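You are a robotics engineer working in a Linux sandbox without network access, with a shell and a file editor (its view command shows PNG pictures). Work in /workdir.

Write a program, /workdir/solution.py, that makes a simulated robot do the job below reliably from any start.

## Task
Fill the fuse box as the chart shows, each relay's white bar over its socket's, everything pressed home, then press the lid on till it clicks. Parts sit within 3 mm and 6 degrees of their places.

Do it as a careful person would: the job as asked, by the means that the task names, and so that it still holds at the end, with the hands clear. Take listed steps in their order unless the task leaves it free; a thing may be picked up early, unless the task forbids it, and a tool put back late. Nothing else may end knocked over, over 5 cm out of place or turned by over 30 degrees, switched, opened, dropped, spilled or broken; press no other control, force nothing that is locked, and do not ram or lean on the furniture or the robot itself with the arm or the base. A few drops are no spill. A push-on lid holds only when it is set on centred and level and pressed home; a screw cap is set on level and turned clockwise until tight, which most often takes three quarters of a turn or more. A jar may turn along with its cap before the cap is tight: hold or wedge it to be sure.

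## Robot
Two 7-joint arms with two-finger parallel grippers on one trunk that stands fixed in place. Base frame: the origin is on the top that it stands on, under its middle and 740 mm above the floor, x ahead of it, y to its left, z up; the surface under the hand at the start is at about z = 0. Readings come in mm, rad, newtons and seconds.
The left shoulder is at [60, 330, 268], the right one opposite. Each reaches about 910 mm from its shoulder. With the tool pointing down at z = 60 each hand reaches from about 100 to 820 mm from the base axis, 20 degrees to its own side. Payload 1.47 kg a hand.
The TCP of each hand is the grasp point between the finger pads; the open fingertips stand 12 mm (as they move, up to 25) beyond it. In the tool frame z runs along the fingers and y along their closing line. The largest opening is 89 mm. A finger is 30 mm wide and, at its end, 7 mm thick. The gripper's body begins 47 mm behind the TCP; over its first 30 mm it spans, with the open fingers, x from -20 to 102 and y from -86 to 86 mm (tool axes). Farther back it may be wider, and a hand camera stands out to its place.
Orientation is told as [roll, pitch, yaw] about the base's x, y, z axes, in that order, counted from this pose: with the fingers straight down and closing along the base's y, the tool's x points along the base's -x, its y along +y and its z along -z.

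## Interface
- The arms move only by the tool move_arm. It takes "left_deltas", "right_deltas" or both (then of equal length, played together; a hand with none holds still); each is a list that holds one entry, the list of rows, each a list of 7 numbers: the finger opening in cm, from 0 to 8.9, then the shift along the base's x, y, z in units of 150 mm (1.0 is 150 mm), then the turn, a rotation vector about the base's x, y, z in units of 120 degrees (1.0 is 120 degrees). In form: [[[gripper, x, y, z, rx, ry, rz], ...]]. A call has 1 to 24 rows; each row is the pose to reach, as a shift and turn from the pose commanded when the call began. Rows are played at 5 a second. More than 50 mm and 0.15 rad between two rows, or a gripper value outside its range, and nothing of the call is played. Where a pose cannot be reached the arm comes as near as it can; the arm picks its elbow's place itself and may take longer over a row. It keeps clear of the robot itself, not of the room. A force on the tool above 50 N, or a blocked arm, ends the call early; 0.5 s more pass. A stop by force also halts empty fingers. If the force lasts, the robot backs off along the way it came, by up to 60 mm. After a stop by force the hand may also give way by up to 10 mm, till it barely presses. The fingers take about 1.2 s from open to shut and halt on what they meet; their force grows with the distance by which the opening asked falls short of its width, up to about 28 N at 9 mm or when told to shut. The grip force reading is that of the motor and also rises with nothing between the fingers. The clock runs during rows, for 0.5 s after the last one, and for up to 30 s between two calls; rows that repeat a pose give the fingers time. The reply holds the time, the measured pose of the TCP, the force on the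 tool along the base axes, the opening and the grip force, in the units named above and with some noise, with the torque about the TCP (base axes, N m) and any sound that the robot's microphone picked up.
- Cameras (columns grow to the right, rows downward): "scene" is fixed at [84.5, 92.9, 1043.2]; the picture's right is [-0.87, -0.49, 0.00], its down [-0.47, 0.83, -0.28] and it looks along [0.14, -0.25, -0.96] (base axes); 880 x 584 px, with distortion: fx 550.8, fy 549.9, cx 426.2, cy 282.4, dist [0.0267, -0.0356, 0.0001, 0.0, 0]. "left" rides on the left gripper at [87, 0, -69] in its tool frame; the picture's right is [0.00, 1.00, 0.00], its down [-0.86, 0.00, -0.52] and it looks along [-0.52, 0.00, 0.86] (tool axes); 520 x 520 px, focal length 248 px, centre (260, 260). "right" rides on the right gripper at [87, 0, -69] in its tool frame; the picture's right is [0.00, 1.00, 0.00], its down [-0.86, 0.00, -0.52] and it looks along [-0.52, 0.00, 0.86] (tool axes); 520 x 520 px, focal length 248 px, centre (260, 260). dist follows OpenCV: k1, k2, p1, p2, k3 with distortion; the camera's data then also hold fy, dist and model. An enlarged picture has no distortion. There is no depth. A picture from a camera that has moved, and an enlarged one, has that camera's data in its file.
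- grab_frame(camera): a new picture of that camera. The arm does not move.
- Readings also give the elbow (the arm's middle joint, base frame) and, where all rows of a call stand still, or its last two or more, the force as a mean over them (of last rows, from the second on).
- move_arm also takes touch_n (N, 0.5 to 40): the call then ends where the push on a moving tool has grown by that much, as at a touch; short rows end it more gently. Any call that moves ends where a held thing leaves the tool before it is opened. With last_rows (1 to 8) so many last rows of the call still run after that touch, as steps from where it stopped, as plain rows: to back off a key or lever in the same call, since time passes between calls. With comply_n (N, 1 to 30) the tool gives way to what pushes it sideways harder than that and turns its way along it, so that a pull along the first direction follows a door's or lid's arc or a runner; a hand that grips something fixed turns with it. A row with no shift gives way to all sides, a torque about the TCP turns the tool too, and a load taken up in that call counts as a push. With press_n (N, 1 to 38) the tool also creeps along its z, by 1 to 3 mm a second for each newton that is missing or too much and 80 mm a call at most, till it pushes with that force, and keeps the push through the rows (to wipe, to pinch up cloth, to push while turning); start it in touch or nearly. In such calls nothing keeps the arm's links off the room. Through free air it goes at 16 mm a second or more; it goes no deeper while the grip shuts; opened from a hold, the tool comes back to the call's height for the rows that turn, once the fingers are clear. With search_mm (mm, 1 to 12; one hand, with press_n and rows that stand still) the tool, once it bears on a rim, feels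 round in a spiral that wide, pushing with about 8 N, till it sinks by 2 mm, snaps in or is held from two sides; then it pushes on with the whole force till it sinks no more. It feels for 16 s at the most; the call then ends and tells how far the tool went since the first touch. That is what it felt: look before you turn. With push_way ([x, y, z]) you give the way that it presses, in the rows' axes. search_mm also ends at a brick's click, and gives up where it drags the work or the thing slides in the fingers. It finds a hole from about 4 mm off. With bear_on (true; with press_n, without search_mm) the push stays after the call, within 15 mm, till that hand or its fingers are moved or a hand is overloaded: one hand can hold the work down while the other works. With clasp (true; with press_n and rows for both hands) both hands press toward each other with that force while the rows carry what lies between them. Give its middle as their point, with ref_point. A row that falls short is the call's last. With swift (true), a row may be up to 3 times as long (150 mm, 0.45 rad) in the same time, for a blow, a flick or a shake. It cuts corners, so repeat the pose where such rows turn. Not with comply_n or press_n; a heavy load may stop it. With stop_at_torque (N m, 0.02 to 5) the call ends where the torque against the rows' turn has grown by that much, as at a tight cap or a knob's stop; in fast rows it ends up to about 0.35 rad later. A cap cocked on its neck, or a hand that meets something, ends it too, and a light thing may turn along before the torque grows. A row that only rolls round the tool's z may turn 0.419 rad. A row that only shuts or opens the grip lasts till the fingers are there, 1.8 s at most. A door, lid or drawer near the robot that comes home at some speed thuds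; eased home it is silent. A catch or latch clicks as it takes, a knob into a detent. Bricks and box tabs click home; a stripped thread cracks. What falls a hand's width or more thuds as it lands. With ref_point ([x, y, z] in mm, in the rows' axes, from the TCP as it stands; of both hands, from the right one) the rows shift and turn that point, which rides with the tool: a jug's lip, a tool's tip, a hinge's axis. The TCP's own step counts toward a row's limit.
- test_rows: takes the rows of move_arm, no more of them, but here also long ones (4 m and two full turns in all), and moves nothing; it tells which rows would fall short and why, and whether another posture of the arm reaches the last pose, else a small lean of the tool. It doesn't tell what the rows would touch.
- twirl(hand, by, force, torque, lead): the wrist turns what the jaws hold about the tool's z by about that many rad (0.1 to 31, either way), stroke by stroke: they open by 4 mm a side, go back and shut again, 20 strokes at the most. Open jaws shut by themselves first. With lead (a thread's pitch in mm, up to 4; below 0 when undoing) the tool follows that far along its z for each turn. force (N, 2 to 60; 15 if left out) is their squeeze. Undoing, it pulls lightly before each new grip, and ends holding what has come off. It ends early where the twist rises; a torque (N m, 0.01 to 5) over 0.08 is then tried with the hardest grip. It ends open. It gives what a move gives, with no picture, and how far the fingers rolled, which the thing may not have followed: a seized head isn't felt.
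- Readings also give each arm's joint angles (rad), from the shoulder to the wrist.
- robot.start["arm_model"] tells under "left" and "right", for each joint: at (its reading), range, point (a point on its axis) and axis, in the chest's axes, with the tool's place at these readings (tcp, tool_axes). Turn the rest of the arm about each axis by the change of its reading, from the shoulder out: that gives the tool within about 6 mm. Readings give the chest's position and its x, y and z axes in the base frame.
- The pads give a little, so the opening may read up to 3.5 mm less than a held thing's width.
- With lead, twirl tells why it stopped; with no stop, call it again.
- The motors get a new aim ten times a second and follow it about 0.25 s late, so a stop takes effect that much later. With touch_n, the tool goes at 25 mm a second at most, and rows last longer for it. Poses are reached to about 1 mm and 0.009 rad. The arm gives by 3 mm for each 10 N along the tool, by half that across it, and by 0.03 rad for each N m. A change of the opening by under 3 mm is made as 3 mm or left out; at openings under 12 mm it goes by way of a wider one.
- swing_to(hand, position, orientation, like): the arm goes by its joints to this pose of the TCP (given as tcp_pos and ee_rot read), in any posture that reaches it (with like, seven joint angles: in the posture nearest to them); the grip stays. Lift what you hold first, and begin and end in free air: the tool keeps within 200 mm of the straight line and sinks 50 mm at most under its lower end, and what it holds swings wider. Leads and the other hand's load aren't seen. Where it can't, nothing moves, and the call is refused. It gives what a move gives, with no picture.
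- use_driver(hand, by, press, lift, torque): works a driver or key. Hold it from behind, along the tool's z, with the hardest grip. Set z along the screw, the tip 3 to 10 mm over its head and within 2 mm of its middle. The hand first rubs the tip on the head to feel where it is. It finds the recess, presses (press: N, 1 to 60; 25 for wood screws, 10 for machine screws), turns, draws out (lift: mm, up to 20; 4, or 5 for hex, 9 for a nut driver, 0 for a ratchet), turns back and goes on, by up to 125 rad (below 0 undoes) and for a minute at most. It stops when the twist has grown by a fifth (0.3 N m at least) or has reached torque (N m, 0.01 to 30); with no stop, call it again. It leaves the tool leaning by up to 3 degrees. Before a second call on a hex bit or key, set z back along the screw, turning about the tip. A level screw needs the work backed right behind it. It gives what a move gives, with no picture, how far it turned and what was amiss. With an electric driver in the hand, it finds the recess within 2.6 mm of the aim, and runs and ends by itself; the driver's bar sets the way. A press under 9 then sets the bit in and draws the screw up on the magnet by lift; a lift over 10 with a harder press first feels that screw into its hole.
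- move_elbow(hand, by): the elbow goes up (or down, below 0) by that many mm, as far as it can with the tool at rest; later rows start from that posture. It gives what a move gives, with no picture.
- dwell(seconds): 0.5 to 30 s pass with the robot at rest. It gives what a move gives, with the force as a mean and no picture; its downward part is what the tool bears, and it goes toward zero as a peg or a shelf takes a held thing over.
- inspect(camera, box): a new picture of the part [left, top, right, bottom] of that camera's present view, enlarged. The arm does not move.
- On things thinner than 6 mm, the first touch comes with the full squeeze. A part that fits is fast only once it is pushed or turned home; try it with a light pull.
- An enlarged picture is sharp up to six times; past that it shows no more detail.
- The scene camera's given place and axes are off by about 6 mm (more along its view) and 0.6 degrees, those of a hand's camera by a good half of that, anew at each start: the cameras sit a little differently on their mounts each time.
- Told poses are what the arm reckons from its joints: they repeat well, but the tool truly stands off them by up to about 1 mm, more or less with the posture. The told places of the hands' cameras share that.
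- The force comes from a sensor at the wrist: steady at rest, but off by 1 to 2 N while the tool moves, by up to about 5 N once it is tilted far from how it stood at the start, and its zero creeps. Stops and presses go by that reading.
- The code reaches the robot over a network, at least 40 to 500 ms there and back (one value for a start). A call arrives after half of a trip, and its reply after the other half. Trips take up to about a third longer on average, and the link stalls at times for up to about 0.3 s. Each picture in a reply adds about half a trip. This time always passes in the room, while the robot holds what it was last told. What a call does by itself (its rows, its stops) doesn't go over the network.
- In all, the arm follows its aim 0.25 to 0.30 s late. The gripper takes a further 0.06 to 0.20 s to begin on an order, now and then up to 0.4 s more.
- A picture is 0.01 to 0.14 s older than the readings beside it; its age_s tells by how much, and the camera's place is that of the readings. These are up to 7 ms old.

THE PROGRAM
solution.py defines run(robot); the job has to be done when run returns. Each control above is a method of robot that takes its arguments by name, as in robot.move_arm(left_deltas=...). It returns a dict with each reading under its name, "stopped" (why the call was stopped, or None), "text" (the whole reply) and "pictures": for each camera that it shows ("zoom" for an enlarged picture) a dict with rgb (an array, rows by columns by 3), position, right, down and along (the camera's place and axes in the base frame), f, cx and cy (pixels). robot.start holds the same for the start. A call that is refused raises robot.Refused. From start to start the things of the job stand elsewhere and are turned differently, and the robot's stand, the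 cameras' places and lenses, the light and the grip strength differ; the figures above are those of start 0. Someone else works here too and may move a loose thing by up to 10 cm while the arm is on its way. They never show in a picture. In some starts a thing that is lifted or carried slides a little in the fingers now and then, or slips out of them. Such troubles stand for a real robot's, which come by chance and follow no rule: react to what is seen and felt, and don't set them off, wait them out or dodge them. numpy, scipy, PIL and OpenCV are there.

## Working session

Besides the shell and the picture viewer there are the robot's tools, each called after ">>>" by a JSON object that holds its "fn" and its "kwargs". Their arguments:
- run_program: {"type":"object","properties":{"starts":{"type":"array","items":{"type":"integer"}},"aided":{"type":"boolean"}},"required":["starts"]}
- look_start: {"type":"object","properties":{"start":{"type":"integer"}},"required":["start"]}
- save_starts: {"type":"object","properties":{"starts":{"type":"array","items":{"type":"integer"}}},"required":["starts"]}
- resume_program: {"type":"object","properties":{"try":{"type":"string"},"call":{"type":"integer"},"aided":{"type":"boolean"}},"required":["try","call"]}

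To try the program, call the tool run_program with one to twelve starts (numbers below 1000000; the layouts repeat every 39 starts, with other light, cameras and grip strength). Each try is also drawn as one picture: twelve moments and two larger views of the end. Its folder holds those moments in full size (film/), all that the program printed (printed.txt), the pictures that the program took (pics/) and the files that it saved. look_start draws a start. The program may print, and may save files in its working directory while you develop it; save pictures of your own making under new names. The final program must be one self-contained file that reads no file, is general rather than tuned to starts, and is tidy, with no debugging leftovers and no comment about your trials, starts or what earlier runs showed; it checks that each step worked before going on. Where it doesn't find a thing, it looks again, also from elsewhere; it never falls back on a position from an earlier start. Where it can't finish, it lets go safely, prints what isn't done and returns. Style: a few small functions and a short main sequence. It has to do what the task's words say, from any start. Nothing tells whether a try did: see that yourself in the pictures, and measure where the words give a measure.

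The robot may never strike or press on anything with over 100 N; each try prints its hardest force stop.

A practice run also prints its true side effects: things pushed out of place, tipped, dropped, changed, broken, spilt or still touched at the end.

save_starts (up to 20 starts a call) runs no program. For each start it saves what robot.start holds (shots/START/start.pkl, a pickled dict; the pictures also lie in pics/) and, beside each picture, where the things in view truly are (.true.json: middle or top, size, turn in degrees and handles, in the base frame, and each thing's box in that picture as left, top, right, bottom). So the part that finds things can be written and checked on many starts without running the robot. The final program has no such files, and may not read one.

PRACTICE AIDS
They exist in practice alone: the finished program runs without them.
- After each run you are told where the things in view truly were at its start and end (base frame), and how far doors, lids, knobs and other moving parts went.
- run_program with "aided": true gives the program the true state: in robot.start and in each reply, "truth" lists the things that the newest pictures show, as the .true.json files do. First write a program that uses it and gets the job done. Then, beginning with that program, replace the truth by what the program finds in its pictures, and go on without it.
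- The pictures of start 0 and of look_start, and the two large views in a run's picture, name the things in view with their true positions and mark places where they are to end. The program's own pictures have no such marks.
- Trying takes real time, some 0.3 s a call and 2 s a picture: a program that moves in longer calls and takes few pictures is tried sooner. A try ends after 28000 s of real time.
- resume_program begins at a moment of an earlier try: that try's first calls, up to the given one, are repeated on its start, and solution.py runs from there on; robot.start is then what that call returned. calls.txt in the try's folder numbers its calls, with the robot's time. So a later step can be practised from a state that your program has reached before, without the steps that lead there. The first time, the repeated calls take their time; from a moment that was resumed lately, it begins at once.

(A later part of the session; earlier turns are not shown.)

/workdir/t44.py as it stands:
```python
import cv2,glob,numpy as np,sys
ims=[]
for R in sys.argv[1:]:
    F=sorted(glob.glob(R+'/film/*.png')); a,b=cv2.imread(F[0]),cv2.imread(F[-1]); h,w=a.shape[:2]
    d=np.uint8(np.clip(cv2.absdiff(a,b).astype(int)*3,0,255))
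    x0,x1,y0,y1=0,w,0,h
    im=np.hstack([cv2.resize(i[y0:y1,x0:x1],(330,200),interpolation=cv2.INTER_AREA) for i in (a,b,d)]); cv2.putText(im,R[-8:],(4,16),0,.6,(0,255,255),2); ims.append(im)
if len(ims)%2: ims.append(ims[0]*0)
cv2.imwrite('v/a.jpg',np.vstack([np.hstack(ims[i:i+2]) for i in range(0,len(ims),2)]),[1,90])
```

View /workdir/v/a.jpg

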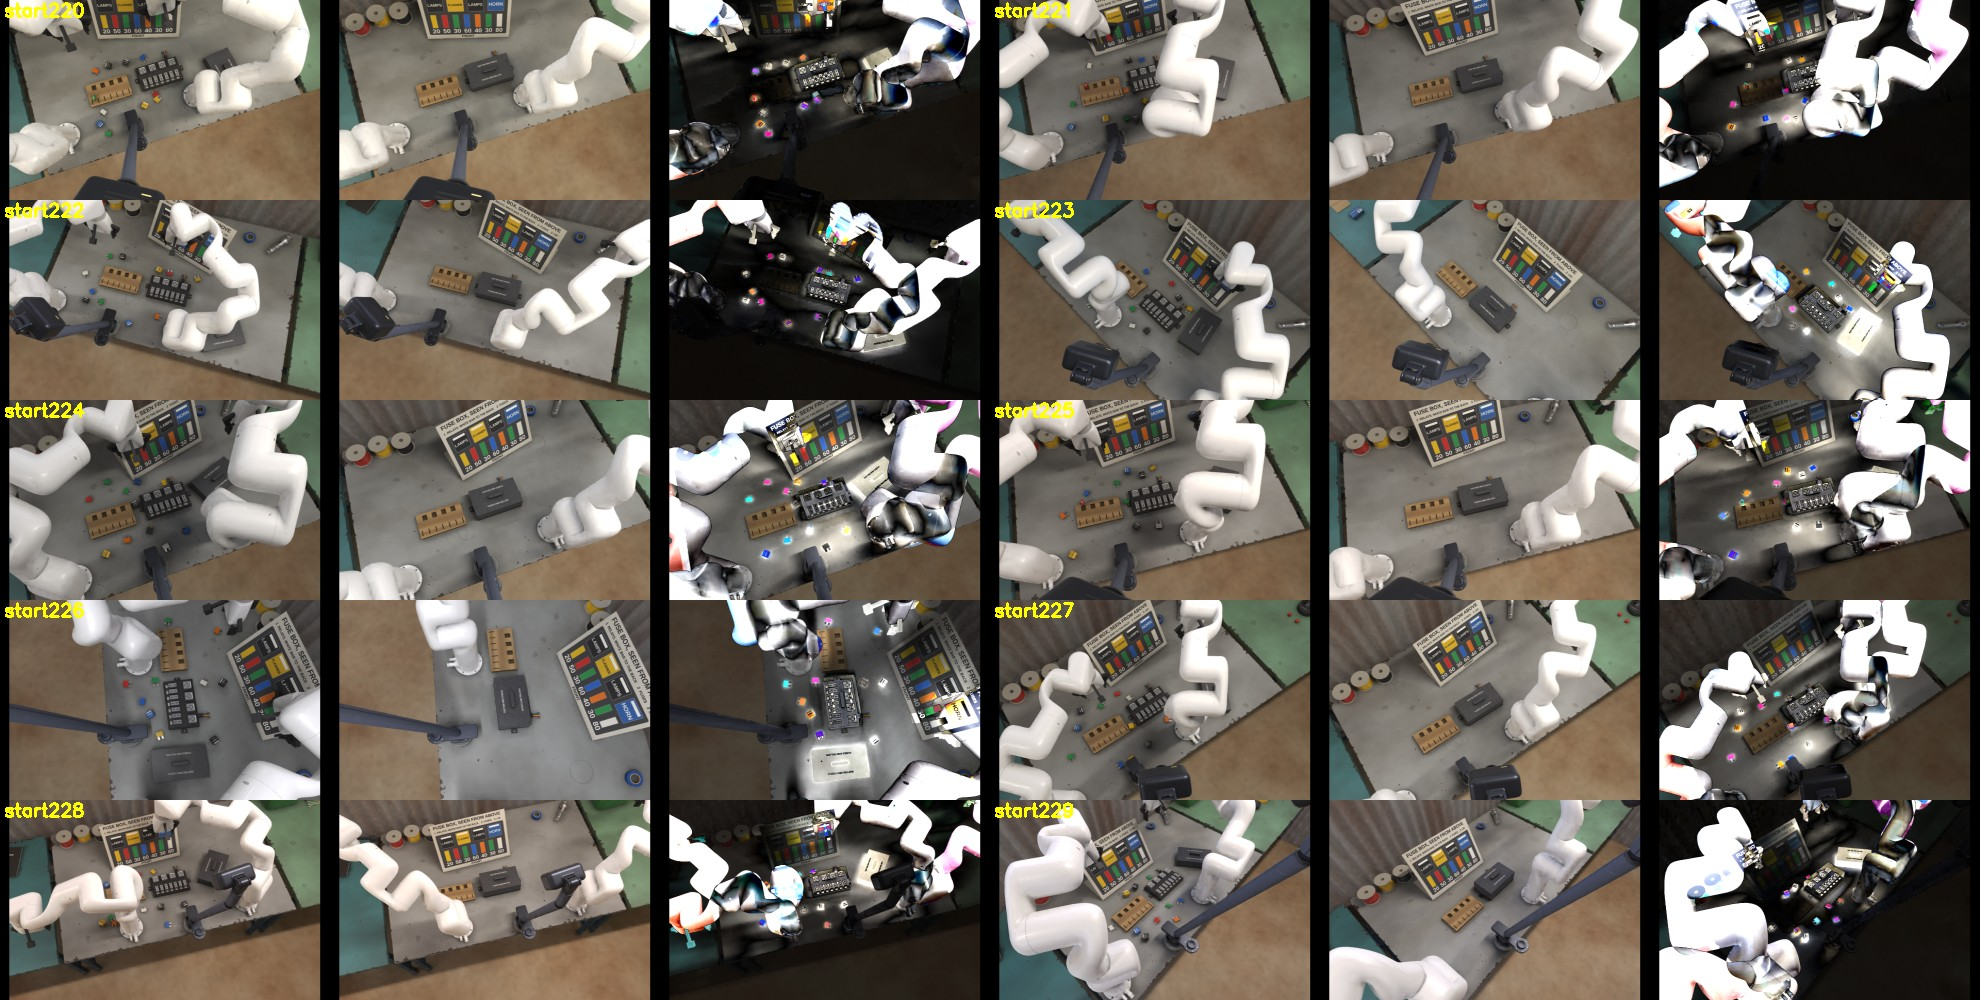

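View /workdir/runs/049_start220/film.png

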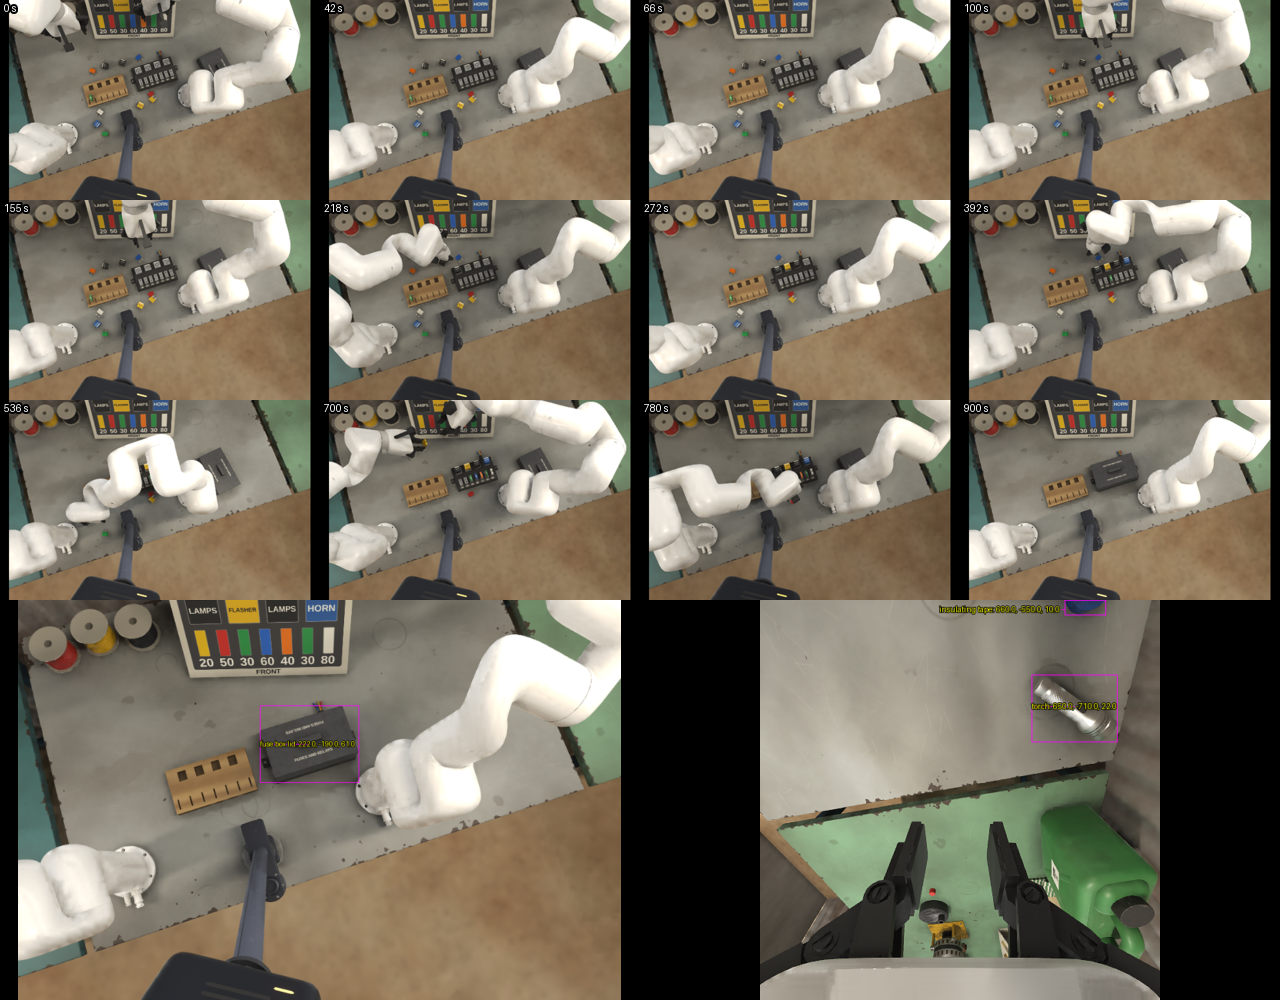

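```bash
cd /workdir && python3 t44.py runs/050_* ; for r in runs/048_* runs/049_* runs/050_*; do echo "$r: $(grep -c Setback $r/printed.txt) setbacks; last: $(tail -1 $r/printed.txt)"; done; cat runs/048_*/printed.txt runs/049_*/printed.txt runs/050_*/printed.txt | sort | uniq -c; ls runs/049_start220; grep -niE "thud" runs/04[89]_*/calls.txt runs/050_*/calls.txt | head; cmp solution.py final_b.py && echo unchanged
```

```text
runs/048_start210: 0 setbacks; last: The box is filled and closed.
runs/048_start211: 0 setbacks; last: The box is filled and closed.
runs/048_start212: 0 setbacks; last: The box is filled and closed.
runs/048_start213: 1 setbacks; last: The box is filled and closed.
runs/048_start214: 0 setbacks; last: The box is filled and closed.
runs/048_start215: 1 setbacks; last: The box is filled and closed.
runs/048_start216: 0 setbacks; last: The box is filled and closed.
runs/048_start217: 0 setbacks; last: The box is filled and closed.
runs/048_start218: 0 setbacks; last: The box is filled and closed.
runs/048_start219: 0 setbacks; last: The box is filled and closed.
runs/049_start220: 1 setbacks; last: The box is filled and closed.
runs/049_start221: 7 setbacks; last: The box is filled and closed.
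runs/049_start222: 0 setbacks; last: The box is filled and closed.
runs/049_start223: 0 setbacks; last: The box is filled and closed.
runs/049_start224: 0 setbacks; last: The box is filled and closed.
runs/049_start225: 2 setbacks; last: The box is filled and closed.
runs/049_start226: 0 setbacks; last: The box is filled and closed.
runs/049_start227: 0 setbacks; last: The box is filled and closed.
runs/049_start228: 0 setbacks; last: The box is filled and closed.
runs/049_start229: 1 setbacks; last: The box is filled and closed.
runs/050_start230: 0 setbacks; last: The box is filled and closed.
runs/050_start231: 1 setbacks; last: The box is filled and closed.
runs/050_start232: 0 setbacks; last: The box is filled and closed.
runs/050_start233: 0 setbacks; last: The box is filled and closed.
runs/050_start234: 3 setbacks; last: The box is filled and closed.
runs/050_start235: 0 setbacks; last: The box is filled and closed.
runs/050_start236: 0 setbacks; last: The box is filled and closed.
runs/050_start237: 0 setbacks; last: The box is filled and closed.
runs/050_start238: 0 setbacks; last: The box is filled and closed.
      1 Setback: the black relay is no longer where it was seen
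      1 Setback: the fingers got no proper hold of the blue relay
      2 Setback: the fingers got no proper hold of the orange fuse
      1 Setback: the fingers got no proper hold of the yellow fuse
      5 Setback: the green fuse is no longer where it was seen
      1 Setback: the left arm can't get down to the blue fuse
      1 Setback: the lid slipped from the right hand
      4 Setback: the orange fuse is no longer where it was seen
      1 Setback: the red fuse slipped from the left hand
     29 The box is filled and closed.
calls.txt
film
film.png
pics
printed.txt
solution.py
unchanged
```

View /workdir/v/a.jpg

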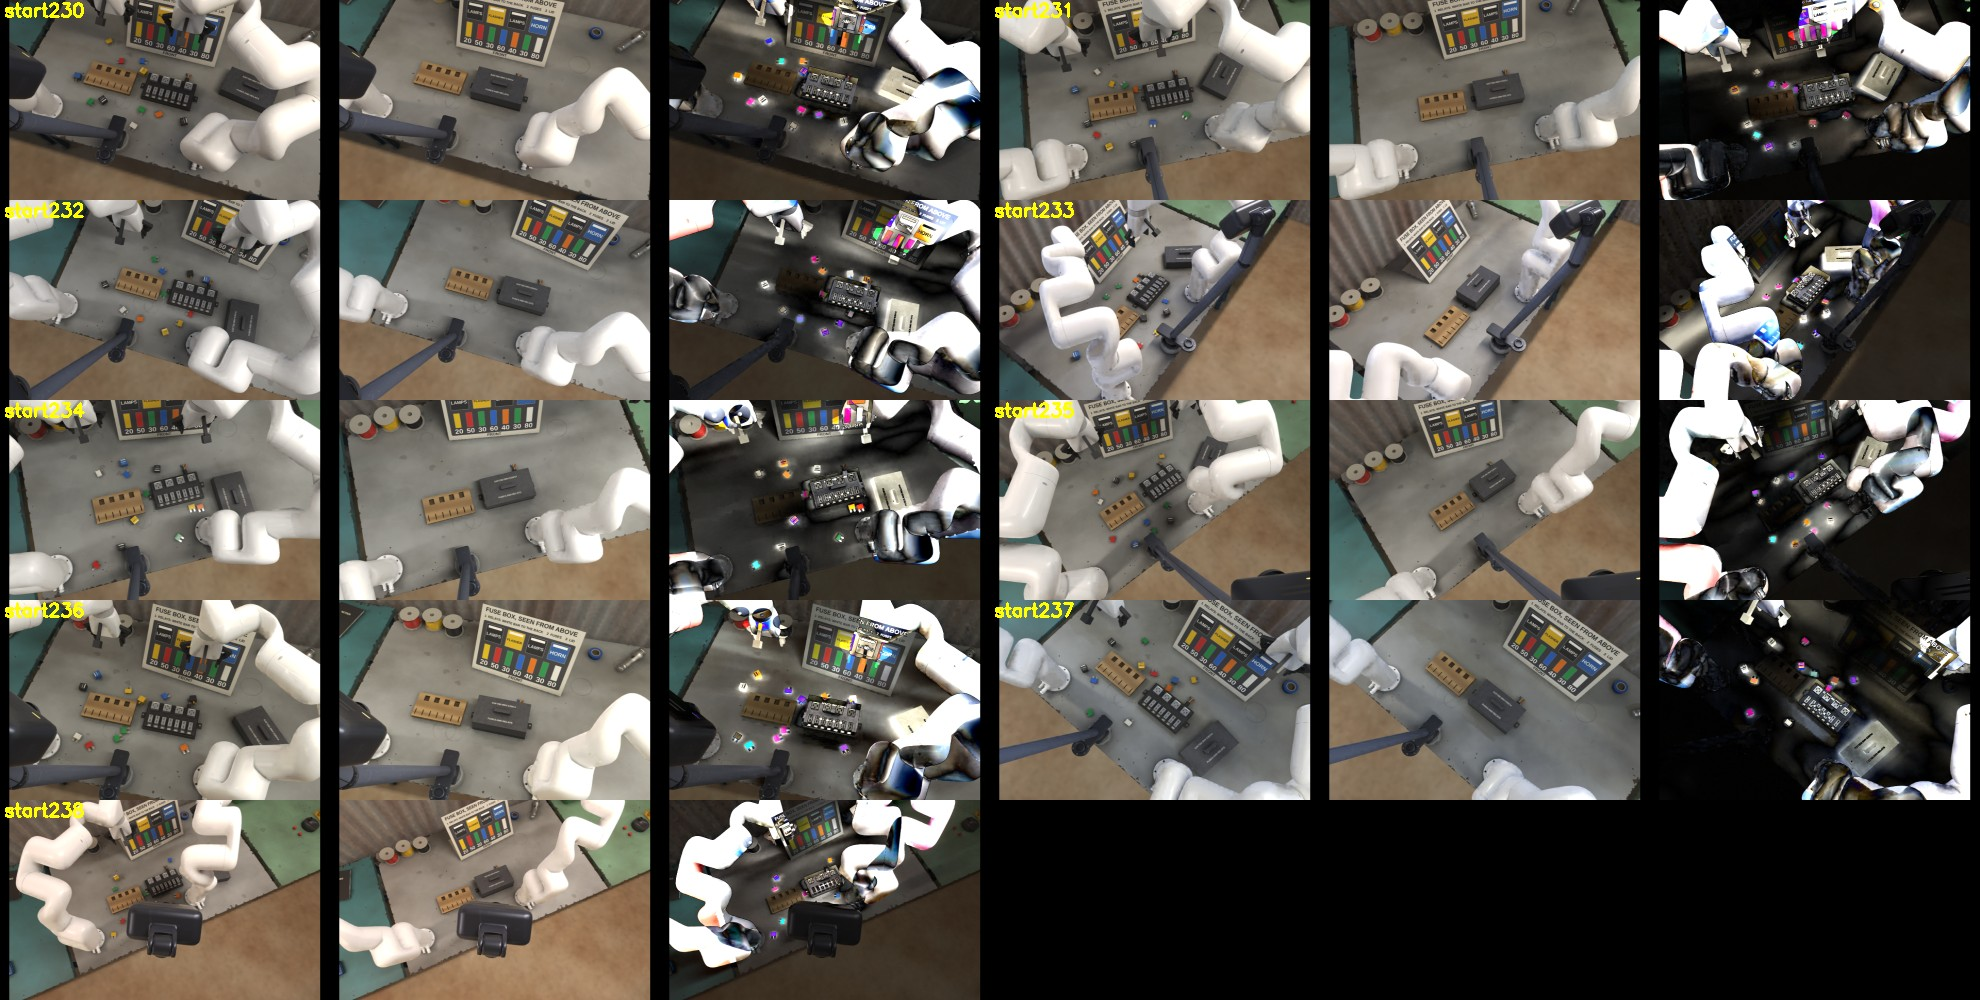

